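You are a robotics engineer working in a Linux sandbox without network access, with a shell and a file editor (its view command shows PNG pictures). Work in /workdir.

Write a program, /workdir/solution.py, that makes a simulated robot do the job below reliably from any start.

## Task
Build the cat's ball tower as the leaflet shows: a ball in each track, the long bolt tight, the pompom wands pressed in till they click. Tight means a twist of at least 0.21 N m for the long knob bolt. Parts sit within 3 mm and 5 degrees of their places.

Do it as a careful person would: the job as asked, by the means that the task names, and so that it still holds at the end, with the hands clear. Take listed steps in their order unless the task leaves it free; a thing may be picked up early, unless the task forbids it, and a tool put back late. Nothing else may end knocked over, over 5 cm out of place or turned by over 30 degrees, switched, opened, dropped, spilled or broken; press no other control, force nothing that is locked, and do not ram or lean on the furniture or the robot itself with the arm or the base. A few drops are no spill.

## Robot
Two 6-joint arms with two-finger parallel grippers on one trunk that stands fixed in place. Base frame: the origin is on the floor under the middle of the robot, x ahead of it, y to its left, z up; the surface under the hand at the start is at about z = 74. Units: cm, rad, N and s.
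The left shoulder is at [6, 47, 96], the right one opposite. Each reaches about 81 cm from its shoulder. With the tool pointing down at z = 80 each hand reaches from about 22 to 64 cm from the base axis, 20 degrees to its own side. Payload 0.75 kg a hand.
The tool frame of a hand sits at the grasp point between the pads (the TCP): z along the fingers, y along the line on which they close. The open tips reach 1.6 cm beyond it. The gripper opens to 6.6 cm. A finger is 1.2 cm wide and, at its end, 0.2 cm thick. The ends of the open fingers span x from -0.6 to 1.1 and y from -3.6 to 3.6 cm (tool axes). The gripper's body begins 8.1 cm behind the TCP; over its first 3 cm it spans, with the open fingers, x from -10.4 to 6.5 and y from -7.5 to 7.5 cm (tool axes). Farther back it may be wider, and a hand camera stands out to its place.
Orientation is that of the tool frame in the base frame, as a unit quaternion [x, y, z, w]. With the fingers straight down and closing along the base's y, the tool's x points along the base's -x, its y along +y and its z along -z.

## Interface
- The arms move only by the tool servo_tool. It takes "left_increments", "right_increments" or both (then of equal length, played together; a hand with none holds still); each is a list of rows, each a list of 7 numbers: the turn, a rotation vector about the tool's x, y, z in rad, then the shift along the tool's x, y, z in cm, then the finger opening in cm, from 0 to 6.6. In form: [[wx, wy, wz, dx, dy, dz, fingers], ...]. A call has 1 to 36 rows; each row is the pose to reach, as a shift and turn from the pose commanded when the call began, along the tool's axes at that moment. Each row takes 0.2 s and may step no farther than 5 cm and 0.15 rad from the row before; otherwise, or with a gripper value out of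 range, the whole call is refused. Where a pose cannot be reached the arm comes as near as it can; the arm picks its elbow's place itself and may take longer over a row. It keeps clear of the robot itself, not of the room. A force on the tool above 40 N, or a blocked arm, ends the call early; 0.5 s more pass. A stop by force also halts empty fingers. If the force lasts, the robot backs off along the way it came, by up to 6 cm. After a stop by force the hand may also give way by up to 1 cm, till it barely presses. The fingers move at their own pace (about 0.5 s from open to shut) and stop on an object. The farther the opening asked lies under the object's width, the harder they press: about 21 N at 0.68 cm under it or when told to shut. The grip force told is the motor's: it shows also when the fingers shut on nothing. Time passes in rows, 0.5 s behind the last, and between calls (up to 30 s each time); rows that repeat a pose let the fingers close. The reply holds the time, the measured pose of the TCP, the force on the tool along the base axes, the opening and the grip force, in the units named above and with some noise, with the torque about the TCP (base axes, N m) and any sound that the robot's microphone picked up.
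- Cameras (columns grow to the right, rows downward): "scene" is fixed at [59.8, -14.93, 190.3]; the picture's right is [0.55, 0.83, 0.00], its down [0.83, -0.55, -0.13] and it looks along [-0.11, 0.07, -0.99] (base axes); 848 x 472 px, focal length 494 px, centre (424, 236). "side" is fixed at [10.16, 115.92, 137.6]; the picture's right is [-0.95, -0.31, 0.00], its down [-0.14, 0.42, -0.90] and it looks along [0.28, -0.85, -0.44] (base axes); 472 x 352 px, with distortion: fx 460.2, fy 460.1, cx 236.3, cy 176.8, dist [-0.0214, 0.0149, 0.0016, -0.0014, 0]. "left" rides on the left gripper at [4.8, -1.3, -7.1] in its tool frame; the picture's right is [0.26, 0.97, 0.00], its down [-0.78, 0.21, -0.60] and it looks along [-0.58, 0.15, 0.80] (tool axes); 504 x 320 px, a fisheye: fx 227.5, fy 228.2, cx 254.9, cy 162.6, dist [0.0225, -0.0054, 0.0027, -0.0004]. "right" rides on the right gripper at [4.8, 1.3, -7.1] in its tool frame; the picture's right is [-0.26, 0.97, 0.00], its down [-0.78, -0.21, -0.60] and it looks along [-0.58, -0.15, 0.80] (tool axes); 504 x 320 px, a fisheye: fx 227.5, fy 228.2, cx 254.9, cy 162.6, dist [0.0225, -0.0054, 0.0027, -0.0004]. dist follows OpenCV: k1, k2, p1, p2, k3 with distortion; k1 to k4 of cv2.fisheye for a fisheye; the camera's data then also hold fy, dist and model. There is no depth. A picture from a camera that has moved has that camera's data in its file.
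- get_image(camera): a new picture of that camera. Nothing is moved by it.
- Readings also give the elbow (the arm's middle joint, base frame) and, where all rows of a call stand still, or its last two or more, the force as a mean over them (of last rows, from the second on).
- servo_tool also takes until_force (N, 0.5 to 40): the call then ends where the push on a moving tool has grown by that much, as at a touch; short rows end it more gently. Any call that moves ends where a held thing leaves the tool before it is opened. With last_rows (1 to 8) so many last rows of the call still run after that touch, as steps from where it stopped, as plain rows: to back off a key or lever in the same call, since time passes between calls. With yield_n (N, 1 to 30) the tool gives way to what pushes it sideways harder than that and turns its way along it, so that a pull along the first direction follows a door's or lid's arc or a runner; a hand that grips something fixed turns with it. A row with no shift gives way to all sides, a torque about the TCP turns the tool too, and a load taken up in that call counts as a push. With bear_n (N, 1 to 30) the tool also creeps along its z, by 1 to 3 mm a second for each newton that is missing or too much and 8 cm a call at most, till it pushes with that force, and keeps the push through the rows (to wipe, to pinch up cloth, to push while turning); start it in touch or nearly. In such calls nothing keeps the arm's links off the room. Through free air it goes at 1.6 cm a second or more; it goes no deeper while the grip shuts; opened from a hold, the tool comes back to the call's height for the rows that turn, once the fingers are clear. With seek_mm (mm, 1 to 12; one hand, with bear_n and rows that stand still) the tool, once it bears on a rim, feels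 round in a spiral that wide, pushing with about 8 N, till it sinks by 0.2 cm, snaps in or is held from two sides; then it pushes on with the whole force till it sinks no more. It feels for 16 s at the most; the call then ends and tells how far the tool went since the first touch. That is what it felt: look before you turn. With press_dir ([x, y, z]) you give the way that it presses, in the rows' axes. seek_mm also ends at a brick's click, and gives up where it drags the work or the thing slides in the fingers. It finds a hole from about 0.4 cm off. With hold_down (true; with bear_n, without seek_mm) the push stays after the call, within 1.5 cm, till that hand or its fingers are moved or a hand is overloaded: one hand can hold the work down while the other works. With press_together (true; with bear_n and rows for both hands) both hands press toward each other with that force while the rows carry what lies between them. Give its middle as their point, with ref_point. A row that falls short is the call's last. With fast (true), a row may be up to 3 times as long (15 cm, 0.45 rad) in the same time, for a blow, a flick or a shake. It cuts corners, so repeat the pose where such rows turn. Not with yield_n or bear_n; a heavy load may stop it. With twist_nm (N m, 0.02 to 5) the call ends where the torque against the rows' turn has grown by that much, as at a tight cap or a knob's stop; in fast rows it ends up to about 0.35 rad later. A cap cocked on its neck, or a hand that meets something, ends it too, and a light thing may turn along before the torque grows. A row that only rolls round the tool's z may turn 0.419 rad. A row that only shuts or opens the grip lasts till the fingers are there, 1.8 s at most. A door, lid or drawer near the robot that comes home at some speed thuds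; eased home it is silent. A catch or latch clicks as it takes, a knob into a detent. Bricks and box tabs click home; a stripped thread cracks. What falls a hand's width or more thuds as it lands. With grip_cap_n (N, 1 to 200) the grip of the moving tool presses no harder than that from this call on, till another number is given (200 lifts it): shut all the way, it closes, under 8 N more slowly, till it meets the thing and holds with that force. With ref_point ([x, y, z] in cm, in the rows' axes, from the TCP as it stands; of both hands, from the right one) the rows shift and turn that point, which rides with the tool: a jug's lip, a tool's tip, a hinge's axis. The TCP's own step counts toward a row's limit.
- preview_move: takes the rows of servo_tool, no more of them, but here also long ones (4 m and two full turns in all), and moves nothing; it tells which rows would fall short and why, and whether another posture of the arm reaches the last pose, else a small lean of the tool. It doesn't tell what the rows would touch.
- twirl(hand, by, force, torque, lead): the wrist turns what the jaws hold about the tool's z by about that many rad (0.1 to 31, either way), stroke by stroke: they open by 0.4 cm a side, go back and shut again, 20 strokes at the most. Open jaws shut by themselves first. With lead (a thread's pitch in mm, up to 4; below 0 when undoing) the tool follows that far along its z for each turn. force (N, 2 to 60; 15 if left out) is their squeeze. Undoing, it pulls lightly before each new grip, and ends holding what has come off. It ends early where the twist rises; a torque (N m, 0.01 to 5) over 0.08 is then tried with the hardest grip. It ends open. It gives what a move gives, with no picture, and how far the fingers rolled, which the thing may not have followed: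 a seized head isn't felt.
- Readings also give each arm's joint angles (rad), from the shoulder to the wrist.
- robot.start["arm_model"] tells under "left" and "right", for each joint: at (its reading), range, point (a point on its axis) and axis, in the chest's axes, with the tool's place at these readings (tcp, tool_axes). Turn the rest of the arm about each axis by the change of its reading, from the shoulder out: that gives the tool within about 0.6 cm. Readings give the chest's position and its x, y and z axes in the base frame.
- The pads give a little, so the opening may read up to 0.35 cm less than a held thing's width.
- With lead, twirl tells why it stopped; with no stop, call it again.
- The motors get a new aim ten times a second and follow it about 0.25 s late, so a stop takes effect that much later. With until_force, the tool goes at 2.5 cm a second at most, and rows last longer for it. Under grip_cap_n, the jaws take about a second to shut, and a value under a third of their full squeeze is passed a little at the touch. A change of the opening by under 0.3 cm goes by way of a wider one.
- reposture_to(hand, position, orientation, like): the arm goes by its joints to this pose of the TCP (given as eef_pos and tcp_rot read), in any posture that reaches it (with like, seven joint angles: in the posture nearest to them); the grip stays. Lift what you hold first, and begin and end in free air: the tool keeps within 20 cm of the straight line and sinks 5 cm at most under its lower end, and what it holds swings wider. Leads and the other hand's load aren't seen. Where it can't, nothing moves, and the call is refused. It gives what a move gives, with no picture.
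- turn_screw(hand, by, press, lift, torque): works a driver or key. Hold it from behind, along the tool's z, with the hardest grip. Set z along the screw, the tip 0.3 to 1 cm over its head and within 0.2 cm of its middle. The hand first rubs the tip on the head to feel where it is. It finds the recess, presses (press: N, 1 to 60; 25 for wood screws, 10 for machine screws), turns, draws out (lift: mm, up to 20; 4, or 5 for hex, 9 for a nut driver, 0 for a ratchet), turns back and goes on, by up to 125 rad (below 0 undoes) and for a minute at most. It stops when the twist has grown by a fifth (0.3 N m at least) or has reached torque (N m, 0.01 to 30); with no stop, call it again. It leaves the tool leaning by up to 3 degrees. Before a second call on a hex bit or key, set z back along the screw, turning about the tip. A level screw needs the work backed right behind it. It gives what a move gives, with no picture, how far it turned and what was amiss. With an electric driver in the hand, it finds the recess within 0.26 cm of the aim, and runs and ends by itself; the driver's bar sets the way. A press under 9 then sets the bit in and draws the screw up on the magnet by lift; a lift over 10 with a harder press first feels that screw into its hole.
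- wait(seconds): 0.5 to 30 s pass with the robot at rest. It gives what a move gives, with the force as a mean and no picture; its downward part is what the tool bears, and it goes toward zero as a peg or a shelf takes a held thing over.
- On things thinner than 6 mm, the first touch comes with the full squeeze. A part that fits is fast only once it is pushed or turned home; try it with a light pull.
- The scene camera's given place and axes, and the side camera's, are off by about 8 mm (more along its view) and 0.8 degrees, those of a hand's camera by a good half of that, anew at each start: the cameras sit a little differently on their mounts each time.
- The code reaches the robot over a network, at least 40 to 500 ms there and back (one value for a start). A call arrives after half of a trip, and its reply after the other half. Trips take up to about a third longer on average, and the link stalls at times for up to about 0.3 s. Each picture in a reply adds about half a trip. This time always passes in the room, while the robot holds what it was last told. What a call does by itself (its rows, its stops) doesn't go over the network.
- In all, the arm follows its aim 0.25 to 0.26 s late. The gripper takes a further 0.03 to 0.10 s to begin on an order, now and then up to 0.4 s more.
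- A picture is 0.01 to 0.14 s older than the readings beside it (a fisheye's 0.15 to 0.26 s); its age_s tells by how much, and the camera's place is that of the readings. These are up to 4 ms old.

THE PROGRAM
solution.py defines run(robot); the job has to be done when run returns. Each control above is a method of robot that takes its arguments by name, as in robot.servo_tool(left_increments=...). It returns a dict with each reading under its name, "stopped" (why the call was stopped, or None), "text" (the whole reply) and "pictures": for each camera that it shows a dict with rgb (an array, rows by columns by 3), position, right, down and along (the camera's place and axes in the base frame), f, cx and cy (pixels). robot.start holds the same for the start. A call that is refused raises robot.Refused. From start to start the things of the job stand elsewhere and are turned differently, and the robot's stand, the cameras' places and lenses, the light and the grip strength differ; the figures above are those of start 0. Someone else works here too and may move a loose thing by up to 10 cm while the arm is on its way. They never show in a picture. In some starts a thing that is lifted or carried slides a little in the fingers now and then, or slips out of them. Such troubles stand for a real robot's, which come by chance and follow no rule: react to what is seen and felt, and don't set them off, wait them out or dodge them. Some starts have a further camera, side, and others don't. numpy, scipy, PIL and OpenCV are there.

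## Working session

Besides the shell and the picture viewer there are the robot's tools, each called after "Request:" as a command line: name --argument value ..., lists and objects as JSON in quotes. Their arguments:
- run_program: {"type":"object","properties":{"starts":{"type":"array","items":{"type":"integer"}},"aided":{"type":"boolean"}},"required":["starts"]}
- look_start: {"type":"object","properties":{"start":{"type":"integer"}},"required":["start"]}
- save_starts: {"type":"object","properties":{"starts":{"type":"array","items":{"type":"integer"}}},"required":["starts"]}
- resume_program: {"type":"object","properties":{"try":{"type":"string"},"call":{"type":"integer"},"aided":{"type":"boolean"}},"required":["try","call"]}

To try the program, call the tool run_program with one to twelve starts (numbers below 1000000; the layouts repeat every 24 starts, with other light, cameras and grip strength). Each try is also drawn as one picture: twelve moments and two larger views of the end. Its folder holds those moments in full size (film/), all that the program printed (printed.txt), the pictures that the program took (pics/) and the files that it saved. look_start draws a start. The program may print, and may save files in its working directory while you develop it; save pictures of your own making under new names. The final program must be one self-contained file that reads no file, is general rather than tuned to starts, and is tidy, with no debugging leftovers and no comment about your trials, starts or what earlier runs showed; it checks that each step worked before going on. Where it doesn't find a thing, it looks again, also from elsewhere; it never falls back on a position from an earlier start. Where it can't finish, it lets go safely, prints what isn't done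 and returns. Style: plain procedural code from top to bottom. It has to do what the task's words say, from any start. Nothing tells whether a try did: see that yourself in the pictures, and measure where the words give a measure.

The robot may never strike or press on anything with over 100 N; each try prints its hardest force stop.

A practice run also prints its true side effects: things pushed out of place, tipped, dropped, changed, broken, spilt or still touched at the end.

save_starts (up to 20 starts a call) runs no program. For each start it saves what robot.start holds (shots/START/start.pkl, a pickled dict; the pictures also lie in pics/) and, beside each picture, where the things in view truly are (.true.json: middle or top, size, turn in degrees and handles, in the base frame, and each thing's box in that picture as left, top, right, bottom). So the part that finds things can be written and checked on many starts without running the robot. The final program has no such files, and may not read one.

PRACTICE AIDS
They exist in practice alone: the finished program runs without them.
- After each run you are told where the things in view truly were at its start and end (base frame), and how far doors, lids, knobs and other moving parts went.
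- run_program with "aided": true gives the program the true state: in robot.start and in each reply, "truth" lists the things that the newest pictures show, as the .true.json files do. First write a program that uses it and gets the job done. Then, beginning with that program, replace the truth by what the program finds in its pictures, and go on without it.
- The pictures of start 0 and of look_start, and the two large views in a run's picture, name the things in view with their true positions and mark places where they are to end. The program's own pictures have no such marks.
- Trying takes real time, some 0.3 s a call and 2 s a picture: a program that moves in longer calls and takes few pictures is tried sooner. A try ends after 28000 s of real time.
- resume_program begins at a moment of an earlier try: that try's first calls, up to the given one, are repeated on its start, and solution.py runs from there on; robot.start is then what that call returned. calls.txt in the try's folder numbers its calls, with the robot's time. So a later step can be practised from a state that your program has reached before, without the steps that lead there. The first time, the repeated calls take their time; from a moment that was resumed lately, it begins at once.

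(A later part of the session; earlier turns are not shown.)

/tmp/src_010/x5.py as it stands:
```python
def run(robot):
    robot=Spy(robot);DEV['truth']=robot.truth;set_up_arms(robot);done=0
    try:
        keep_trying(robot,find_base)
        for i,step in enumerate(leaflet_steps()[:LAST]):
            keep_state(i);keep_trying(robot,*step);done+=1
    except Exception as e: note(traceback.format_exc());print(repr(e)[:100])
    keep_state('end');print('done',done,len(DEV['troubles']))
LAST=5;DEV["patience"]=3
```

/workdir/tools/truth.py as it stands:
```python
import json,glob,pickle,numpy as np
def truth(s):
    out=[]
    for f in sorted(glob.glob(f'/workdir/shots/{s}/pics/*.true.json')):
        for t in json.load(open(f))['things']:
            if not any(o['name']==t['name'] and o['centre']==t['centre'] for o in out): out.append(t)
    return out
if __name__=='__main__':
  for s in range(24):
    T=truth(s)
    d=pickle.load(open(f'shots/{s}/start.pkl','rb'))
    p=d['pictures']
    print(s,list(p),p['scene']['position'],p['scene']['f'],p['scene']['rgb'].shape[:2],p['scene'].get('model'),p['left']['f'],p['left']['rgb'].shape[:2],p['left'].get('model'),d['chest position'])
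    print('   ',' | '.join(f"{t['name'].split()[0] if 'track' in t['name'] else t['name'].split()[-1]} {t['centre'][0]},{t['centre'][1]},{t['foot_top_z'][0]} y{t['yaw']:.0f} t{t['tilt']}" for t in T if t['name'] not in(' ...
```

```bash
cd /workdir && cat src/h_fit.py src/k_main.py src/x5.py
```

```text
# ---------------------------------------------------------------- guiding a part by sight
# Poses named X, goal or place are in the tower's frame, whose origin is the middle of the base's top.
# Each arm keeps the tower's pose as it follows from that arm's own readings.

def part_now(hand):
    return inverse(ARMS[hand]["tower"]) @ ARMS[hand]["tool"] @ ARMS[hand]["load"]["grip"]


def tool_for(hand, X):
    return ARMS[hand]["tower"] @ X @ inverse(ARMS[hand]["load"]["grip"])


def sight(robot, hand):
    """Measures with a hand's own camera where its part is."""
    arm, load = ARMS[hand], ARMS[hand]["load"]
    cam = look(robot, hand)
    see_load(cam, hand)
    see_tower(hand, cam, [(load["kind"], arm["tool"] @ load["grip"], 2)])
    note_part(hand)  # dev


def viewpoints(hand, marks, busy):
    """Poses from which a free hand sees these points while the other works at the poses busy, and their costs."""
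    arm, worker, count = ARMS[hand], ARMS[other(hand)], 8000
    heading, rise, distance, roll = DICE.uniform([0, 22 * DEG, 20, 0], [2 * np.pi, 52 * DEG, 38, 2 * np.pi], (count, 4)).T
    eyes = marks[0] + distance[:, None] * (level(heading) * np.cos(rise)[:, None] + UP * np.sin(rise)[:, None])
    along = unit(unit(marks - eyes[:, None]).mean(1) + DICE.normal(0, 0.14, (count, 3)))
    right = unit(np.cross(along, UP))
    right = right * np.cos(roll)[:, None] + np.cross(along, right) * np.sin(roll)[:, None]
    views = np.tile(np.eye(4), (count, 1, 1))
    views[:, :3] = np.stack([right, np.cross(along, right), along, eyes], 2)
    tools = views @ inverse(arm["mount"])
    in_sight = sample(arm["eye"]["free"], project(arm["eye"], (marks - tools[:, None, :3, 3]) @ tools[:, :3, :3]))
    cost = 0.2 * distance + ((rise - 36 * DEG) / (12 * DEG)) ** 2 + 10 * (2 - in_sight.mean(1) - in_sight[:, 0])
    keep = np.argsort(cost + strain(hand, tools))[:900]
    tools, eyes, cost = tools[keep], eyes[keep], cost[keep]

    body = np.concatenate([placed(busy, hand_spheres(worker["gap"])[3::4]), placed(busy, PALM), link_spheres(other(hand), busy)], 1)
    load = placed(busy @ worker["load"]["grip"], part_spheres(worker["load"]["kind"]))
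    own = np.concatenate([placed(tools, hand_spheres(6.6)[::4]), placed(tools, PALM), link_spheres(hand, tools)], 1)
    apart = np.minimum(between(own, np.vstack([*body, *load])), room_for(hand, tools, 6.6) + 1)
    lines = eyes[:, None] + (marks[0] - eyes[:, None]) * np.linspace(0, 0.8, 12)[:, None]
    hidden = between(np.concatenate([lines, 0 * lines[..., :1]], 2), body[-1])
    cost += effort(hand, tools, 6.6) + np.where(apart > 3, 0.5 * np.maximum(6 - apart, 0) ** 2, np.inf)
    if not np.isfinite(cost.min()):
        raise Trouble("the free hand finds no place to watch from")
    return tools, cost + np.maximum(3.5 - hidden, 0) ** 2


def watch(robot, hand, margin, viewpoint=None):
    """A picture by the other hand, less this hand, in the tower's frame; taken from a new viewpoint if one is given."""
    arm, load, watcher = ARMS[hand], ARMS[hand]["load"], ARMS[other(hand)]
    if viewpoint is not None:
        watcher.update(opening=6.6, tower=WORLD["tower"])
        travel(robot, other(hand), viewpoint)
        note("view", apply(inverse(WORLD["tower"]), (viewpoint @ watcher["mount"])[:3, 3]))  # dev
    cam = look(robot, other(hand))
    part = watcher["tower"] @ part_now(hand)
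    cover_fingers(cam, part @ inverse(load["grip"]), arm["gap"])
    cover_spheres(cam, placed(part @ inverse(load["grip"]), PALM), 0.3)
    see_tower(other(hand), cam, [(load["kind"], part, margin)], viewpoint is None)
    return dict(cam, T=inverse(watcher["tower"]) @ cam["T"])


def watch_disc(robot, hand, span=0.5):
    """Measures with the other hand's camera where this hand's disc is."""
    arm, load = ARMS[hand], ARMS[hand]["load"]
    cam = watch(robot, hand, int(3 + 6 * span))
    X, quality = see_part(cam, load["kind"], part_now(hand), span, 5 * DEG)
    if span > 1 or quality < 0.6:
        X, quality = best_of((X, quality), fit_disc(cam, X, load["kind"], 1.5))
    if quality < 0.4:
        raise Trouble(f"the {load['kind']} is not to be seen over the tower")
    R = arm["tower"][:3, :3] @ X[:3, :3]
    part = pose(apply(arm["tool"], PINCH) - R @ apply(inverse(load["grip"]), PINCH), R)
    load["grip"], arm["tower"] = inverse(arm["tool"]) @ part, part @ inverse(X)
    note_part(hand)  # dev


def watch_bolt(robot, hand, viewpoints=(None,)):
    """Measures with the other hand's camera where this hand's bolt is; only two viewpoints tell its distance."""
    def score(tilt):
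        T = nudged(grip, np.r_[0, 0, 0, np.cross(grip[:3, 2], way) * tilt * DEG])
        scores = agreement(cams[-1], T, lambda eye: model(eye)[:1], steps * way) - 0.04 * length(steps) - 0.006 * abs(tilt)
        return shifted(T, steps[scores.argmax()] * way), scores.max()

    arm, load = ARMS[hand], ARMS[hand]["load"]
    model, steps, cams = part_model("bolt"), np.linspace(-2, 2, 67)[:, None], []
    for viewpoint in viewpoints:
        cam, grip = watch(robot, hand, 6, viewpoint), load["grip"]
        cams.append(dict(cam, T=inverse(arm["tool"]) @ arm["tower"] @ cam["T"]))
        way = unit(np.cross(grip[:3, 2], (cams[0]["T"] - grip)[:3, 3]))
        way = np.cross(way, grip[:3, 2]) if len(cams) > 1 else way
        T = best_of(*map(score, np.arange(-9, 9.1, 0.4)))[0]
        scores = agreement(cams[-1], T, lambda eye: model(eye)[1:], steps * T[:3, 2]) - 0.08 * length(steps)
        T = shifted(T, steps[scores.argmax()] * T[:3, 2])
        T, quality = fit(cams, T, model, [0.08] * 3 + [0.4 * DEG] * 3, reaches=(2, 2))
        for each in cams: keep_fit(each, "bolt", T, quality, grip)  # dev
        if quality < 0.3:
            raise Trouble("the bolt is not to be seen over the tower")
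        load["grip"] = T
        note_part(hand)  # dev


def knob_outline(eye):
    return cylinder_edges(SHAPES["bolt"][1], [], eye, "dark")


def knob_height(hand, cam, place):
    """How far the knob of the bolt in the tower stands above its place; None where there is no knob."""
    arm, steps = ARMS[hand], np.linspace(-0.5, 2.0, 51)[:, None] * UP
    see_tower(hand, cam, [("knob", arm["tower"] @ raised(place, height), 4) for height in (0, 1)])
    T = arm["tower"] @ place
    scores = agreement(cam, T, knob_outline, steps) + match(cam, T, knob_outline, steps, 0.15)
    keep_fit(cam, "bolt", shifted(T, steps[scores.argmax()]), scores.max(), T)  # dev
    return steps[scores.argmax(), 2] if scores.max() > 0.6 else None


def seated(hand, cam, kind, goal, still=False):
    """Whether a hand's picture shows a part that has been let go in its place."""
    if kind == "bolt":
        return knob_height(hand, cam, goal) is not None
    arm = ARMS[hand]
    see_tower(hand, cam, [(kind, arm["tower"] @ goal, 6)], still)
    cam = dict(cam, T=inverse(arm["tower"]) @ cam["T"])
    for thing in things("built", kind):
        if length((thing["place"] - cam["T"])[:3, 3]) < length((goal - cam["T"])[:3, 3]):
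            cover_part(cam, kind, thing["place"])
    X, quality = best_of(*(see_part(cam, kind, raised(goal, height), 0.2) for height in (0, PIN)))
    offset, tilt = (X - goal)[:3, 3], np.arccos(min(X[2, 2], 1)) / DEG
    if kind not in DISCS:
        offset, tilt = np.cross(offset, unit((goal - cam["T"])[:3, 3])), tilt / 2.5
    note("seat", kind, (X - goal)[:3, 3], length(offset), tilt, quality)  # dev
    return quality > 0.45 and length(offset) < 0.3 and tilt < 2.5


def ball_in_track(robot, place):
    for hand in HANDS:
        park(robot, hand)
    top = top_disc()
    centre, radius = top["T"][:3, 3], SHAPES[top["kind"]][0][0]
    balls = spot(scene_view(robot), "ball", around(centre, radius), centre[2] - GROOVE)
    note("balls", [(round(score, 2), round(length((T[:3, 3] - centre)[:2]), 2)) for score, T in balls], place[0, 3])  # dev
    return any(score > 0.5 and abs(length((T[:3, 3] - centre)[:2]) - place[0, 3]) < 1.0 for score, T in balls)


def in_place(robot, kind, place):
    """Takes a fresh look at whether a part is in its place."""
    if kind == "ball":
        return ball_in_track(robot, place)
    point = apply(WORLD["tower"], place[:3, 3])
    hand = nearest_hand(point)
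    short = (13 if kind in DISCS else 3) * level(bearing(point - ARMS[hand]["shoulder"]))
    cam = look_down(robot, hand, point - short, 9, 25)
    return cam is not None and seated(hand, cam, kind, place)


# ---------------------------------------------------------------- fitting parts

def hover(robot, hand, goal, height):
    ARMS[hand]["tower"], WORLD["brought"] = WORLD["tower"], True
    travel(robot, hand, tool_for(hand, raised(goal, height)))


def height_over(hand, goal):
    return part_now(hand)[2, 3] - goal[2, 3]


def foot_of(hand):
    """The middle of the part's lower end, in the tool's frame."""
    load = ARMS[hand]["load"]
    return apply(load["grip"], SHAPES[load["kind"]][0][1] * UP)


def steer(robot, hand, X, within):
    adjust(robot, hand, tool_for(hand, X), foot_of(hand), within)


def lower(robot, hand, X, stride=0.12):
    """Inches the part down to this pose, slowly while it is off its line, and no more than a light push where it is stopped."""
    tool, foot = tool_for(hand, X), foot_of(hand)
    way, trace = 0.5 - miss_at(hand, tool, foot)[2], []
    for _ in range(18):
        miss = miss_at(hand, tool, foot)
        trace.append("%.1f/%.1f" % (10 * length(miss[:2]), -10 * miss[2]))  # dev
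        if miss[2] > -0.04 or way < 0:
            break
        miss[2] = -stride * np.clip(2 - length(miss[:2]) / (0.8 * stride), 0.2, 1)
        way += miss[2]
        inch(robot, hand, miss, foot)
    note("lower", *trace)  # dev


def bear_down(robot, hand, way, force):
    """Goes straight down by the way that is left, and pushes there with this force."""
    tool = ARMS[hand]["tool"]
    path = joints(hand, np.array([raised(tool, -max(way, 0) * share) for share in (0.35, 0.7, 1, 1, 1)]))
    return follow(robot, hand, path, -force * np.linspace(0.2, 1, 5)[:, None] * UP, free=False, until_force=40)


def relax(robot, hand):
    """Takes all push off the tool where it stands."""
    q = joints(hand, ARMS[hand]["tool"])
    send(robot, hand, [tool_pose(hand, q + friction(hand, q)[0] + ARMS[hand]["drift"])] * 2)


def thread_pins(robot, hand, goal, measure):
    """Lowers a part from just above its place until pins and holes have met."""
    for attempt in range(7):
        for _ in range(3):
            steer(robot, hand, raised(goal, PIN + 0.55), 0.3)
            measure(robot, hand)
            if length(step_to(part_now(hand), goal) * [1, 1, 0, 12, 12, 6]) < 0.55:
                break
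        aside = level(attempt * 2.4) * 0.13 * (attempt > 1)
        lower(robot, hand, shifted(goal, aside + (PIN - 0.5) * UP))
        measure(robot, hand)
        X = part_now(hand)
        if X[2, 3] - goal[2, 3] < PIN - 0.25 and length((X - goal)[:2, 3]) < 0.3 and X[2, 2] > np.cos(8 * DEG):
            note("threaded", ARMS[hand]["load"]["kind"], attempt)  # dev
            return
        glide(robot, hand, raised(ARMS[hand]["tool"], 1.8), 1.0)
        measure(robot, hand)
    raise Trouble(f"the {ARMS[hand]['load']['kind']} does not go into its place")


def fit_peg(robot, kind, place):
    """Sets a post into its hole, or presses a wand in till it clicks."""
    hand, goal = fetch(robot, kind, place)
    hover(robot, hand, goal, 5.5)
    sight(robot, hand)
    thread_pins(robot, hand, goal, sight)
    for force in (6,) if kind == "post" else (4, 8, 12, 17, 22, 28):
        reply = bear_down(robot, hand, height_over(hand, goal), force)
        note_part(hand, "pushed")  # dev
        if "click" in reply["text"]:
            break
    relax(robot, hand)
    sight(robot, hand)  # dev
    let_go(robot, hand)
    return seated(hand, look(robot, hand), kind, goal)


def fit_ball(robot, kind, place):
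    hand, goal = fetch(robot, kind, place)
    hover(robot, hand, goal, 5.0)
    sight(robot, hand)
    steer(robot, hand, raised(goal, 1.8), 0.3)
    sight(robot, hand)
    steer(robot, hand, raised(goal, 0.2), 0.2)
    let_go(robot, hand)
    return ball_in_track(robot, place)


def fit_disc_on_posts(robot, kind, place):
    hand, goal = fetch(robot, kind, place)
    hover(robot, hand, goal, 9.0)
    radius = SHAPES[kind][0][0]
    marks = np.vstack([0 * UP, circle(0 * UP, radius, 12, "", 0)[0], circle(-5 * UP, radius + 1.5, 12, "", 0)[0]])
    busy = np.array([tool_for(hand, raised(goal, height)) for height in (9, 6, 3, 0)])
    tools, costs = viewpoints(other(hand), apply(WORLD["tower"] @ goal, marks), busy)
    watch(robot, hand, 12, tools[costs.argmin()])
    glide(robot, hand, tool_for(hand, raised(goal, 4.0)))
    watch_disc(robot, hand, 2.5)
    steer(robot, hand, raised(goal, 3.0), 0.5)
    thread_pins(robot, hand, goal, watch_disc)
    bear_down(robot, hand, height_over(hand, goal), 8 if kind == "roof" else 1)
    relax(robot, hand)
    watch_disc(robot, hand)  # dev
    let_go(robot, hand)
    return seated(other(hand), look(robot, other(hand)), kind, goal, True)


def fit_bolt(robot, kind, place):
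    """Feeds the bolt down through the middles of the discs, and lets it go just short of the thread in the base."""
    hand, goal = fetch(robot, kind, place)
    tip = goal[2, 3] + SHAPES[kind][0][1]
    mouths = [disc["place"][2, 3] + SHAPES[disc["kind"]][-1][2] - tip for disc in things("built") if disc["kind"] in DISCS][::-1]
    hover(robot, hand, goal, mouths[0] + 3.5)
    top = apply(WORLD["tower"], (tip + mouths[0]) * UP)
    marks = top + np.vstack([np.linspace(0, 24, 12)[:, None] * UP, circle(-6 * UP, 9, 12, "", 0)[0]])
    busy = np.array([tool_for(hand, raised(goal, height)) for height in np.linspace(3, mouths[0] + 3.5, 5)])
    tools, costs = viewpoints(other(hand), marks, busy)
    ways = unit((tools @ ARMS[other(hand)]["mount"])[:, :2, 3] - top[:2])
    pairs = costs + costs[:, None] + 6 / (1.01 - (ways @ ways.T) ** 2)
    pair = list(tools[list(np.unravel_index(pairs.argmin(), pairs.shape))])
    watch_bolt(robot, hand, pair)
    for mouth in mouths:
        lowest = BOLT_RELEASE + (part_now(hand)[2, 3] - apply(inverse(ARMS[hand]["tower"]) @ ARMS[hand]["tool"], PINCH)[2])
        lowest = min(lowest, 2.0) if len(mouths) < 4 else lowest  # dev
        if mouth - 1 < lowest:
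            break
        for attempt in range(5):
            steer(robot, hand, raised(goal, mouth + 0.7), 0.25)
            lower(robot, hand, shifted(goal, level(attempt * 2.4) * 0.25 * (attempt > 1) + (mouth - 1) * UP), 0.25)
            watch_bolt(robot, hand)
            if height_over(hand, goal) < mouth - 0.6:
                break
            glide(robot, hand, raised(ARMS[hand]["tool"], 1.8), 1.0)
            pair.reverse()
            watch_bolt(robot, hand, pair)
        else:
            raise Trouble("the bolt does not go through the discs")
    steer(robot, hand, raised(goal, lowest), 0.25)
    let_go(robot, hand)
    return seated(other(hand), look(robot, other(hand)), kind, goal)


def plan_strokes(hand, knob):
    """The tool's pose on the knob at the start of a stroke, with as little lean as the reach allows, and the stroke's angle."""
    toward, best = bearing(knob - ARMS[hand]["shoulder"]), (np.inf, None, 0)
    for lean in range(0, 46, 5):
        for half in (45, 35, 25):
            tools = np.array([pinching(knob, aim(toward + turn * DEG, lean * DEG)) for turn in np.linspace(half, -half, 7)])
            cost = effort(hand, tools, 4.5, backs=(3,), skip=things("built", "bolt")[0]).max() + lean / 6 + 90 / half
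            best = min(best, (cost, tools[0], 2 * half * DEG), key=lambda choice: choice[0])
    if not np.isfinite(best[0]):
        raise Trouble("no hand can turn the bolt's knob")
    note("strokes", best[0], np.arccos(-best[1][2, 2]) / DEG, best[2] / DEG)  # dev
    return best[1:]


def tighten_bolt(robot, place):
    """Screws the knob down stroke by stroke, pressing on it so that the tower does not turn along."""
    def grasp():
        return pinching(apply(arm["tower"] @ place, (height + 0.25) * UP), start[:3, :3])

    hand = nearest_hand(WORLD["tower"][:3, 3])
    arm, height = ARMS[hand], 0.6
    start, angle = plan_strokes(hand, apply(WORLD["tower"] @ place, height * UP))
    arm.update(opening=4.8, tower=WORLD["tower"])
    travel(robot, hand, drawn_back(start, 4))
    height = knob_height(hand, look(robot, hand), place)
    tight = 0
    for stroke in range(60):
        if height is None:
            raise Trouble("the bolt's knob is not to be seen")
        glide(robot, hand, grasp(), 4.4 if stroke else 1.5)
        height = knob_height(hand, look(robot, hand), place)
        if height is None:
            raise Trouble("the bolt's knob is not to be seen")
        adjust(robot, hand, grasp(), within=0.17)
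        fingers(robot, hand, 0, grip_cap_n=DEV["cap"])
        before = arm["torque"]
        axis = pose(arm["tower"][:3, 3])
        tools = np.array([axis @ pose(R=rot_z(-turn)) @ inverse(axis) @ arm["tool"] for turn in np.linspace(0, angle, 24)])
        path = paced(hand, joints(hand, tools), 3.5)
        reply = follow(robot, hand, path, np.tile(-DEV["push"] * UP, (len(path), 1)), free=False, twist_nm=DEV["twist"])
        note("stroke", stroke, "h", height, "gap", arm["gap"], "tower", arm["tower"][:3, 3], bearing(arm["tower"][:3, 0]) / DEG, "T", before, arm["torque"], "F", arm["force"], "miss", miss_at(hand, tools[-1], PINCH) * [1, 1, 1, 57, 57, 57], reply["stopped"])  # dev
        relax(robot, hand)
        fingers(robot, hand, 4.8, grip_cap_n=200)
        tight = tight + 1 if reply["stopped"] else 0
        if tight > 1 or stroke > DEV["strokes"]:
            break
    glide(robot, hand, drawn_back(arm["tool"], 4), 1.8)


# ---------------------------------------------------------------- the job

def farthest_first(points):
    tower = WORLD["tower"]
    shoulder = ARMS[nearest_hand(tower[:3, 3])]["shoulder"]
    return sorted(points, key=lambda point: -length(apply(tower, point) - shoulder))


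def leaflet_steps():
    """The parts in the leaflet's order, each with its place."""
    steps = []
    for floor, (below, above) in enumerate(zip(DISCS, DISCS[1:])):
        top = 5.0 * floor
        steps += [("post", pose(hole + (top + 1.5) * UP)) for hole in farthest_first(hole_places(below))]
        steps.append(("ball", pose([(HUB[below] + SHAPES[below][0][0] - RIM) / 2, 0, top - GROOVE + BALL])))
        steps.append((above, pose((top + 3.0 - SHAPES[above][0][1]) * UP)))
    roof = steps[-1][1][2, 3]
    steps.append(("bolt", pose((roof + 2.2) * UP)))
    return steps + [("wand", pose(hole + (roof + 1.2) * UP)) for hole in farthest_first(hole_places("roof"))]


def fit_part(robot, kind, place):
    """Gets one part into its place, unless the last one that left the fingers has come to sit there."""
    action = fit_disc_on_posts if kind in DISCS else {"ball": fit_ball, "bolt": fit_bolt}.get(kind, fit_peg)
    there = WORLD["brought"] and not any(arm["load"] for arm in ARMS.values()) and in_place(robot, kind, place)
    WORLD["brought"] = False
    if not there and not action(robot, kind, place):
        raise Trouble(f"the {kind} does not sit in its place")
    WORLD["brought"] = False
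    add_to_tower(kind, place)


def back_off(robot):
    """Gets both hands out of whatever they are near."""
    for hand in sorted(HANDS, key=lambda hand: ARMS[hand]["load"] is not None):
        arm, load = ARMS[hand], ARMS[hand]["load"]
        if not load and arm["opening"] < arm["gap"] + 0.1 and arm["gap"] < 6:
            fingers(robot, hand, arm["gap"] + 0.8, grip_cap_n=200)
        if room_for(hand, arm["tool"][None], arm["gap"], load=load)[0] > 3:
            continue
        goal = drawn_back(arm["tool"], 4)
        if load:
            foot, top = underside(load["kind"], arm["tool"] @ load["grip"]), top_disc()["T"][:3, 3]
            goal = raised(arm["tool"], max(4, (top[2] + 5 - foot[2]) * (length((foot - top)[:2]) < 4)))
        glide(robot, hand, goal, 1.5)


def keep_trying(robot, action, *details):
    """Does one step, beginning anew with a fresh look at the table after each mishap."""
    for attempt in range(7):
        try:
            if attempt:
                back_off(robot)
            if things("built"):
                survey(robot)
            for hand in HANDS:
                if ARMS[hand]["load"] and attempt % 2 == 0:
                    set_down(robot, hand)
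                    survey(robot)
            return action(robot, *details)
        except Trouble as trouble:
            note("TROUBLE", trouble)  # dev
            DEV["troubles"].append(str(trouble))  # dev
            if len(DEV["troubles"]) > DEV["patience"]: raise  # dev
            last = trouble
    raise last


def run(robot):
    robot=Spy(robot);DEV['truth']=robot.truth;set_up_arms(robot);done=0
    key=int(round(abs(robot.start['left_eef_pos'][0])*100));quick=QUICK(key)
    DEV.update(cap=(200,14)[key//2%2],push=(3,7)[key//4%2],twist=.25,strokes=40);note('key',key,quick,DEV['cap'],DEV['push'])
    try:
        keep_trying(robot,find_base)
        steps=leaflet_steps()
        if quick: steps=[('wide',pose(2.*UP)),('roof',pose(4.2*UP))]+[(k,raised(p,-11)) for k,p in steps[-3:]]+steps[-4:-3]
        for i,(kind,place) in enumerate(steps):
            keep_state(i);keep_trying(robot,fit_part,kind,place)
            if kind=='bolt': keep_state('tighten');keep_trying(robot,tighten_bolt,place)
            done+=1
        for h in HANDS: park(robot,h)
    except Exception as e: note(traceback.format_exc());print(repr(e)[:100])
    keep_state('end');print('done',done,len(DEV['troubles']))
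DEV["patience"]=6
def QUICK(key): return key in KEYS
KEYS= [3642, 3237, 3434, 2888, 3477, 3621]
```

```bash
cd /workdir && cat src/y_dev.py tools/dev.py tools/show.py tools/ed.py tools/tr.sh tools/build.sh
```

```text
import pickle, time, traceback, sys
np.set_printoptions(precision=2, suppress=True, linewidth=220)
DEV = {"n": 0, "t": 0.0, "calls": 0, "troubles": [], "patience": 5}


def note(*a):
    with open("log.txt", "a") as f:
        print("[%d %.0fs]" % (DEV["calls"], DEV["t"]), *[round(float(x), 2) if isinstance(x, (float, np.floating)) else x for x in a], file=f)


def keep_look(cam, hand):
    DEV["n"] += 1
    cam["n"], cam["T0"] = DEV["n"], cam["T"]
    d = {k: v for k, v in cam.items() if k not in ("rgb", "free", "cues")}
    d.update(hand=hand, png=cv2.imencode(".png", DEV["raw"][..., ::-1])[1], call=DEV["calls"])
    if hand in ARMS:
        d.update(tool=ARMS[hand]["tool"], gap=ARMS[hand]["gap"])
    with open("looks.pkl", "ab") as f:
        pickle.dump(d, f)
    note("look", DEV["n"], hand)


def keep_fit(cam, kind, T, quality, prior=None, quiet=False):
    with open("fits.pkl", "ab") as f:
        back = cam["T0"] @ inverse(cam["T"])
        pickle.dump((cam.get("n"), kind, back @ T, quality, None if prior is None else back @ prior, [(t["kind"], t["place"]) for t in things("built")] if kind == "tower" else None), f)
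    if not quiet: note("  fit", kind, "q", quality, T[:3, 3], "axis", T[:3, 2], "" if prior is None else step_to(prior, T) * [1, 1, 1, 57, 57, 57])


def keep_state(tag, *extra):
    with open("states.pkl", "ab") as f:
        pickle.dump((DEV["calls"], DEV["t"], tag, ARMS, {k: v for k, v in globals().get("WORLD", {}).items() if k != "view"}, extra), f)
    note("STATE", tag)


class Spy:
    def __init__(self, robot):
        self.r = robot
        self.start = robot.start
        self.Refused = robot.Refused
        self.truth = robot.start.get("truth")

    def __getattr__(self, name):
        def call(**k):
            r = getattr(self.r, name)(**k)
            DEV["calls"] += 1
            DEV["t"] = r.get("time_s", DEV["t"])
            if r.get("truth"):
                self.truth = DEV["truth"] = r["truth"]
            if name == "get_image":
                DEV["raw"] = np.asarray(r["pictures"][k["camera"]]["rgb"])
            else:
                with open("moves.pkl", "ab") as f:
                    pickle.dump((DEV["calls"], name, k, {h: ARMS[h].get("command") for h in HANDS}, {a: b for a, b in r.items() if a not in ("pictures", "text")}), f)
            plain = ("eef_pos", "tcp_rot", "contact_force", "wrist_torque", "finger_gap", "grasp_force", "joint angles", "elbow", "mean force", "z of")
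            extra = {a: b for a, b in r.items() if b is not None and not a.endswith(plain) and not a.startswith(("chest", "stopped in", "stops so")) and a not in ("text", "truth", "pictures", "time_s", "taken")}
            if extra:
                note("  !!", name, extra)
            return r
        return call


def true_things(name):
    return [t for t in DEV["truth"] if name in t["name"]]


def note_part(hand, tag="part"):
    X = part_now(hand)
    kind = ARMS[hand]["load"]["kind"]
    extra = ""
    if DEV.get("truth") and tag == "part" and kind in DISCS:
        name = {"wide": "wide", "narrow": "narrow", "roof": "roof"}[kind]
        a, b = true_things(name), true_things("base")
        if a and b:
            R = WORLD["tower"][:3, :3]
            extra = ("TRUE", R.T @ (np.array(a[0]["centre"]) - b[0]["centre"]), "yaw", wrap(a[0]["yaw"] - b[0]["yaw"], 120), "tilt", a[0]["tilt"], "base", b[0]["centre"])
    note("  ", tag, kind, "foot", apply(X, SHAPES[kind][0][1] * UP), "axis", X[:2, 2] * 57.3, "yaw", wrap(bearing(X[:3, 0]) / DEG, 120), "F", ARMS[hand]["force"], *extra)


import sys; sys.path.insert(0,'/workdir/tools')
import pickle,glob,os,json,time
for f in sorted(glob.glob('/workdir/src/[a-w]_*.py')): exec(compile(open(f).read(),f,'exec'))
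from mont import mont
np.set_printoptions(precision=2,suppress=True,linewidth=200)
def draw(cam,items,s=1.0,mask=True,text=None):
    im=np.clip(cam['rgb'][...,::-1],0,255).astype(np.uint8).copy()
    if mask:
        e=cv2.morphologyEx((cam['free']>.5).astype(np.uint8),cv2.MORPH_GRADIENT,np.ones((2,2),np.uint8))>0; im[e]=(255,80,0)
    im=cv2.resize(im,None,fx=s,fy=s,interpolation=cv2.INTER_CUBIC)
    for T,model in items:
        for e in edges_for(cam,T,model):
            for u in project(cam,apply(T,e[0])):
                if np.abs(u).max()<3000: cv2.circle(im,tuple(np.round((u+.5)*s-.5).astype(int)),int(s>1.9),(255,0,255) if e[3] in('white','teal','bright') else (0,255,0),-1)
    if text: cv2.putText(im,text,(3,im.shape[0]-6),0,.45,(255,255,255),1)
    return im
def unpickle(f):
    out=[]
    if not os.path.exists(f): return out
    with open(f,'rb') as F:
        while True:
            try: out.append(pickle.load(F))
            except Exception: return out
def rundir(r): return r if os.path.isdir(r) else sorted(glob.glob('/workdir/runs/'+r.replace('_','_start')))[0]
def recam(d):
    raw=cv2.imdecode(d['png'],1);cam=dict(d,raw=raw,rgb=cv2.GaussianBlur(raw[...,::-1].astype(np.float32),(0,0),.6),cues={})
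    cam['free']=np.ones(raw.shape[:2],np.float32)
    if 'tool' in d: cover_fingers(cam,d['tool'],d['gap'])
    return cam
def looks(r): return {d['n']:d for d in unpickle(rundir(r)+'/looks.pkl')}
ARMS['left']['shoulder']=np.array([6.01,46.99,96.01]);ARMS['right']['shoulder']=np.array([6.01,-47.01,96.01])
def note(*a,**k): pass
keep_fit=keep_look=note_part=note
def set_built(b):
    WORLD['things']=[];WORLD['tower']=np.eye(4)
    for k,p in b: add_to_tower(k,p)
def frames(r):
    """per look: (n, look dict, list of fits, log text after it)"""
    import re
    L=looks(r);F=unpickle(rundir(r)+'/fits.pkl');parts=re.split(r'\] look (\d+) ',open(rundir(r)+'/log.txt').read());txt=dict(zip(map(int,parts[1::2]),parts[2::2]))
    return [(n,L[n],[f[1:] for f in F if f[0]==n],txt.get(n,'')) for n in L]
"""python3 tools/show.py cols scale run:n,n,n [run:n ...]  -> v/a.png with the fits drawn (scale<0: no overlay); crop with run:n@x,y,w,h"""
from dev import *
cols,sc=int(sys.argv[1]),float(sys.argv[2]);ims=[]
def set_built(b):
    WORLD['things']=[];WORLD['tower']=np.eye(4)
    for k,p in b: add_to_tower(k,p)
for a in sys.argv[3:]:
    r,ns=a.split(':');ns,*crop=ns.split('@');L=looks(r);F=unpickle(rundir(r)+'/fits.pkl')
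    for n in eval('['+ns+']'):
        cam=recam(L[n]);items=[]
        for m,kind,T,q,prior,built in F:
            if m==n and T is not None and sc>0:
                if kind=='tower': set_built(built);items.append((T,tower_outline))
                else: items.append((T,part_model(kind)))
        s=abs(sc);im=draw(cam,items,s,mask=False)
        if crop: x,y,w,h=[int(v*s) for v in eval(crop[0])];im=np.ascontiguousarray(im[y:y+h,x:x+w])
        cv2.putText(im,f'{r}:{n}',(3,im.shape[0]-6),0,.45,(255,255,255),1);ims.append(im)
cv2.imwrite('/workdir/v/a.png',mont(ims,cols))
"""helpers: sub(file, old, new), redo(file, name, text) replaces a top-level function, cut(file, name)"""
import re,glob
def path(f): return glob.glob('/workdir/src/'+f+'*.py')[0]
def sub(f,a,b):
    p=path(f);s=open(p).read();assert s.count(a)==1,(f,a,s.count(a));open(p,'w').write(s.replace(a,b))
def redo(f,name,text):
    p=path(f);s=open(p).read();m=re.search(r'^def %s\(.*?(?=^\S|\Z)'%name,s,re.S|re.M);assert m,name
    open(p,'w').write(s[:m.start()]+(text.strip('\n')+'\n\n\n' if text else '')+s[m.end():])
def cut(f,name): redo(f,name,'')
for d in "$@"; do echo "== $d $(grep STATE $d/log.txt | tail -2 | paste -sd' ')"; grep -h "TROUBLE\|Error\|set down" $d/log.txt | cut -c1-120; done
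cd /workdir; cat src/[a-w]_*.py src/y_dev.py $1 > solution.py; python3 -c "import solution"
```

View /workdir/start0/pics/000_scene.png

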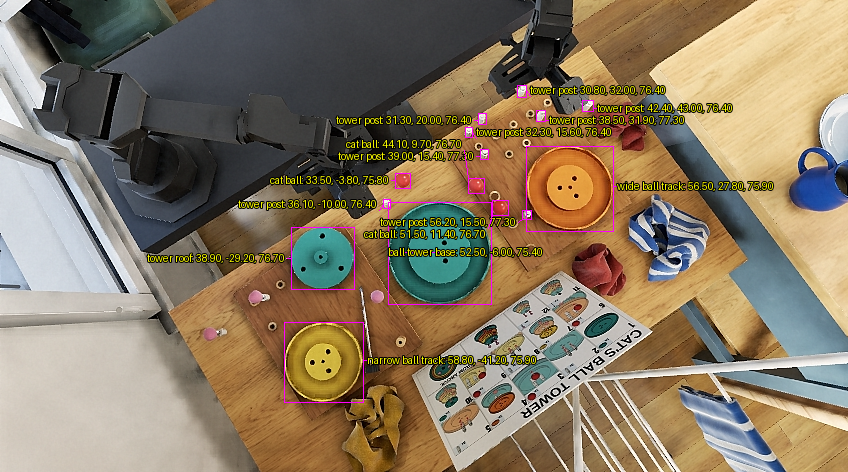

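```bash
cd /workdir && cat tools/fake.py; cat tools/t_find.py
```

```text
"""crude kinematic stand-in for logic tests: python3 tools/fake.py START [solution file]"""
import sys,os,importlib.util
sys.path.insert(0,'/workdir/tools')
from dev import *
from truth import truth
class Refused(Exception): pass
COL={'base':(30,130,125),'wide':(225,125,30),'narrow':(215,180,50),'roof':(40,160,150)}
class Fake:
    Refused=Refused
    def __init__(s,n):
        s.start=d=pickle.load(open(f'/workdir/shots/{n}/start.pkl','rb'));take_readings(d);s.t=0;s.pics=0;s.calls=0
        s.cmd={h:ARMS[h]['tool'].copy() for h in HANDS};s.q={h:joints(h,s.cmd[h]) for h in HANDS};s.gap={h:6.6 for h in HANDS};s.hold={h:None for h in HANDS}
        s.things=[];rng=np.random.default_rng(n)
        for t in truth(n):
            k=[k for k in ('base','wide','narrow','roof','post','cat ball') if k in t['name']]
            if not k: continue
            k=k[0].replace('cat ','');c=np.array(t['centre']);R=rot_z((t['yaw']+90)*DEG)
            if k in DISCS: c[2]=t['foot_top_z'][0]-SHAPES[k][0][1]
            if k=='post' and t['tilt']>45: R=R@rot_y(np.pi/2)
            if all(length(o['T'][:3,3]-c)>.5 for o in s.things): s.things.append({'kind':k,'T':pose(c,R)})
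        s.b=b=s.things[0]['T'][:3,3];area=np.array([b[0]-25,b[0]+18.5,b[1]-62,b[1]+58]);cam=camera(d['pictures']['scene'])
        for h in HANDS: cover_arm(cam,h,.5)
        off=b-spot(cam,'base',around(b,5),TABLE)[0][1][:3,3];off[2]=0
        for k in('bolt','wand'): s.things+=[{'kind':k,'T':shifted(T,off)} for sc,T in spot(cam,k,area)[:COUNTS[k]] if sc>.45]
        for k,c in COUNTS.items():
            while sum(t['kind']==k for t in s.things)<c:
                p=b*[1,1,0]+[rng.uniform(-21,-8),rng.uniform(-45,-10) if k=='wand' else rng.uniform(10,45),TABLE-SHAPES[k][0][1]]
                if min(distance_to(t['kind'],t['T'],np.array([[*p,0]])) for t in s.things)>4: s.things.append({'kind':k,'T':pose(p)})
        s.things.append({'kind':'tube','T':pose([b[0]+11.3,b[1]-18.3,82.9])})
        s.meta={k:dict(v) for k,v in d['pictures'].items()};s.turned=0
        for h in HANDS: d['pictures'][h]=s.render(h)
    def tool(s,h): return tool_pose(h,s.q[h])
    def render(s,name):
        p=dict(s.meta[name])
        if name in HANDS:
            T=s.tool(name)@nominal_mount(name);p.update(position=T[:3,3],right=T[:3,0],down=T[:3,1],along=T[:3,2])
        cam=camera(p);im=np.zeros(p['rgb'].shape,np.uint8);im[:]=(170,125,85);eye=cam['T'][:3,3]
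        def fill(P,c):
            P=P[unit(P-eye)@cam['T'][:3,2]>-.1]
            if len(P)>2: cv2.fillConvexPoly(im,cv2.convexHull(np.round(np.clip(project(cam,P),-2000,2000)*16).astype(np.int32)),c,cv2.LINE_8,4)
        def ring(T,c,r): return apply(T,circle(np.array(c,float),r,64,'',0)[0])
        def cyl(T,r,z0,z1,c):
            Z=np.linspace(z0,z1,2+int((z1-z0)/1.5))
            for a,b in zip(Z,Z[1:]): fill(np.vstack([ring(T,a*UP,r),ring(T,b*UP,r)]),c)
        if name=='scene': fill(s.b*[1,1,0]+np.array([[19.5,-20,74],[19.5,20,74],[28,20,100],[28,-20,100]]),(235,235,235))
        for t in sorted(s.things,key=lambda t:(round(t['T'][2,3]+(3 if t['kind']=='ball' else 0)*.4),-length(t['T'][:3,3]-eye))):
            k,T=t['kind'],t['T'];S=SHAPES[k]
            if k in DISCS:
                c=np.array(COL[k]);cyl(T,*S[0],(c*.8).tolist());top=1.4*(k=='roof')
                fill(ring(T,top*UP,HUB.get(k,1.5)),(c*1.1).tolist());fill(ring(T,top*UP,.38),(20,20,20))
                for hp in hole_places(k): fill(ring(T,hp,.51),(20,20,20))
            elif k=='ball': fill(sphere_edge(T[:3,3],BALL,eye,'')[0],(220,40,30))
            elif k=='tube': cyl(T,*S[0],(220,185,130));fill(ring(T,0*UP,.4),(50,40,30))
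            elif k=='bolt': cyl(T,*S[0],(170,170,170));cyl(T,*S[1],(25,25,25))
            else:
                for c in S[:3]: cyl(T,*c,(235,232,225))
                if k=='wand': fill(sphere_edge(apply(T,POMPOM_HEIGHT*UP),POMPOM,eye,'')[0],(240,130,170))
        for h in HANDS:
            for side in(-1,1):
                rings=[[(x,side*(s.gap[h]/2+y),z) for x in(x0,x1) for y in(y0,y1)] for z,x0,x1,y0,y1 in FINGER]
                for a,b in zip(rings,rings[1:]): fill(apply(s.tool(h),a+b),(30,30,32))
        p['rgb']=im;return p
    def reply(s,stopped=None,text=''):
        s.calls+=1;r={'stopped':stopped,'text':text,'time_s':s.t}
        for h in HANDS:
            T=s.tool(h);r.update({h+'_eef_pos':T[:3,3],h+'_tcp_rot':Rotation.from_matrix(T[:3,:3]).as_quat(),h+'_finger_gap':s.gap[h],h+'_contact_force':[0,0,0],h+'_wrist_torque':[0,0,0],h+'_grasp_force':0})
        return r
    def get_image(s,camera): s.pics+=1;s.t+=.5;return {'pictures':{camera:s.render(camera)},'text':'','stopped':None}
    def wait(s,seconds): s.t+=seconds;return s.reply()
    def servo_tool(s,**k):
        text='';stopped=None
        for h in HANDS:
            rows=k.get(h+'_increments')
            if not rows: continue
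            assert len(rows)<=36
            T0=s.cmd[h];last=np.zeros(7)
            for r in np.array(rows):
                assert length(r[3:6]-last[3:6])<=5 and length(rotvec(rot(r[:3])@rot(last[:3]).T))<=.15 and 0<=r[6]<=6.6,(r,last)
                last=r;s.cmd[h]=T0@pose(r[3:6],rot(r[:3]));m,b=friction(h,s.q[h]);c=joints(h,s.cmd[h])-m;q0=s.q[h];s.q[h]=np.clip(s.q[h],c-b,c+b);s.t+=.2
                if s.hold[h] and s.hold[h][0]['kind'] not in('ball','bolt'):
                    t,g,_=s.hold[h];P=s.tool(h)@g
                    if length((P[:3,3]-s.b)[:2])<9:
                        floor=max(o['T'][2,3] for o in s.things if o is not t and o['kind'] in DISCS and length((o['T'][:3,3]-s.b)[:2])<3)+{'post':1.5,'wand':1.2,'roof':5.2}.get(t['kind'],5)-3*(t['kind'] in DISCS and not any(o['kind']=='post' and length((o['T'][:3,3]-s.b)[:2])<4 for o in s.things))
                        z0=(tool_pose(h,q0)@g)[2,3]
                        if P[2,3]<floor and P[2,3]<z0: s.q[h]=q0+(s.q[h]-q0)*np.clip((z0-floor)/(z0-P[2,3]),0,1)
                T=s.tool(h);held=s.hold[h]
                if held and r[6]>s.gap[h]:
                    s.hold[h]=None;t=held[0]
                    if t['kind']=='wand': pass
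                    if t['kind']=='bolt' and t['T'][2,2]>.95 and not any(s.hold.values()): t['T']=pose(s.b+18.4*UP)
                    held=None
                if held:
                    if held[2]:
                        s.turned+=abs(rotvec(T@held[1]@inverse(held[0]['T']))[2])
                    held[0]['T']=T@held[1]
                    if held[2] and s.turned>12 and 'twist_nm' in k: stopped='twist';break
                    if held[0]['kind']=='wand' and 'until_force' in k: text='a click'
                else:
                    if r[6]<.05:
                        P=np.array([[*apply(T,PINCH),0]]);d,i=min((distance_to(t['kind'],t['T'],P),i) for i,t in enumerate(s.things));t=s.things[i]
                        if d<.1:
                            knob=t['kind']=='bolt' and length(P[0,:3]-t['T'][:3,3])<1.5
                            s.hold[h]=(t,inverse(T)@t['T'],knob);s.gap[h]=(3 if knob else WIDTHS[t['kind']])-.12;continue
                    s.gap[h]=r[6]
        s.t+=.8;return s.reply(stopped,text)
if __name__=='__main__':
    n=int(sys.argv[1]);f=Fake(n);d=f'/tmp/fake/{n}';os.makedirs(d,exist_ok=True);os.system(f'rm -f {d}/*')
    spec=importlib.util.spec_from_file_location('sol',sys.argv[2] if len(sys.argv)>2 else '/workdir/solution.py');S=importlib.util.module_from_spec(spec);spec.loader.exec_module(S)
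    os.chdir(d);t0=time.process_time();S.run(f);print(n,'sim %.0fs pics %d calls %d cpu %.0fs'%(f.t,f.pics,f.calls,time.process_time()-t0))
from dev import *
from truth import truth
kinds=sys.argv[1].split(',');ims=[]
for s in eval(sys.argv[2]):
    d=pickle.load(open(f'shots/{s}/start.pkl','rb'));take_readings(d);cam=camera(d['pictures']['scene'])
    for h in HANDS: cover_arm(cam,h,1.2)
    TT=truth(s);b=[t for t in TT if 'base' in t['name']][0]['centre'];area=np.array([b[0]-25,b[0]+18.5,b[1]-62,b[1]+58])
    items=[]
    for k in kinds:
        t0=time.time();F=spot(cam,k,area);tr=[t for t in TT if {'ball':'cat ball'}.get(k,k) in t['name']];o=[]
        for sc,T in F[:COUNTS.get(k,17)+1]:
            m=[t for t in tr if length((t['centre']-T[:3,3])[:2])<3.2]
            o.append('%.2f%s%s'%(sc,'L' if T[2,2]<.5 else '',('*' if any((t['tilt']>45)==(T[2,2]<.5) for t in m) else '?') if m else '(%.0f,%.0f)'%tuple((T[:3,3]-b)[:2])))
            if sc>.3: items.append((T,lambda e,k=k:outline(k,e)))
        vis=sum(sample(cam['free'],project(cam,[t['centre']]))[0]>.9 for t in tr)
        print(s,k,vis,'%.1fs'%(time.time()-t0),*o)
    ims.append(draw(cam,items))
cv2.imwrite('v/a.png',mont(ims[:4],2))
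```

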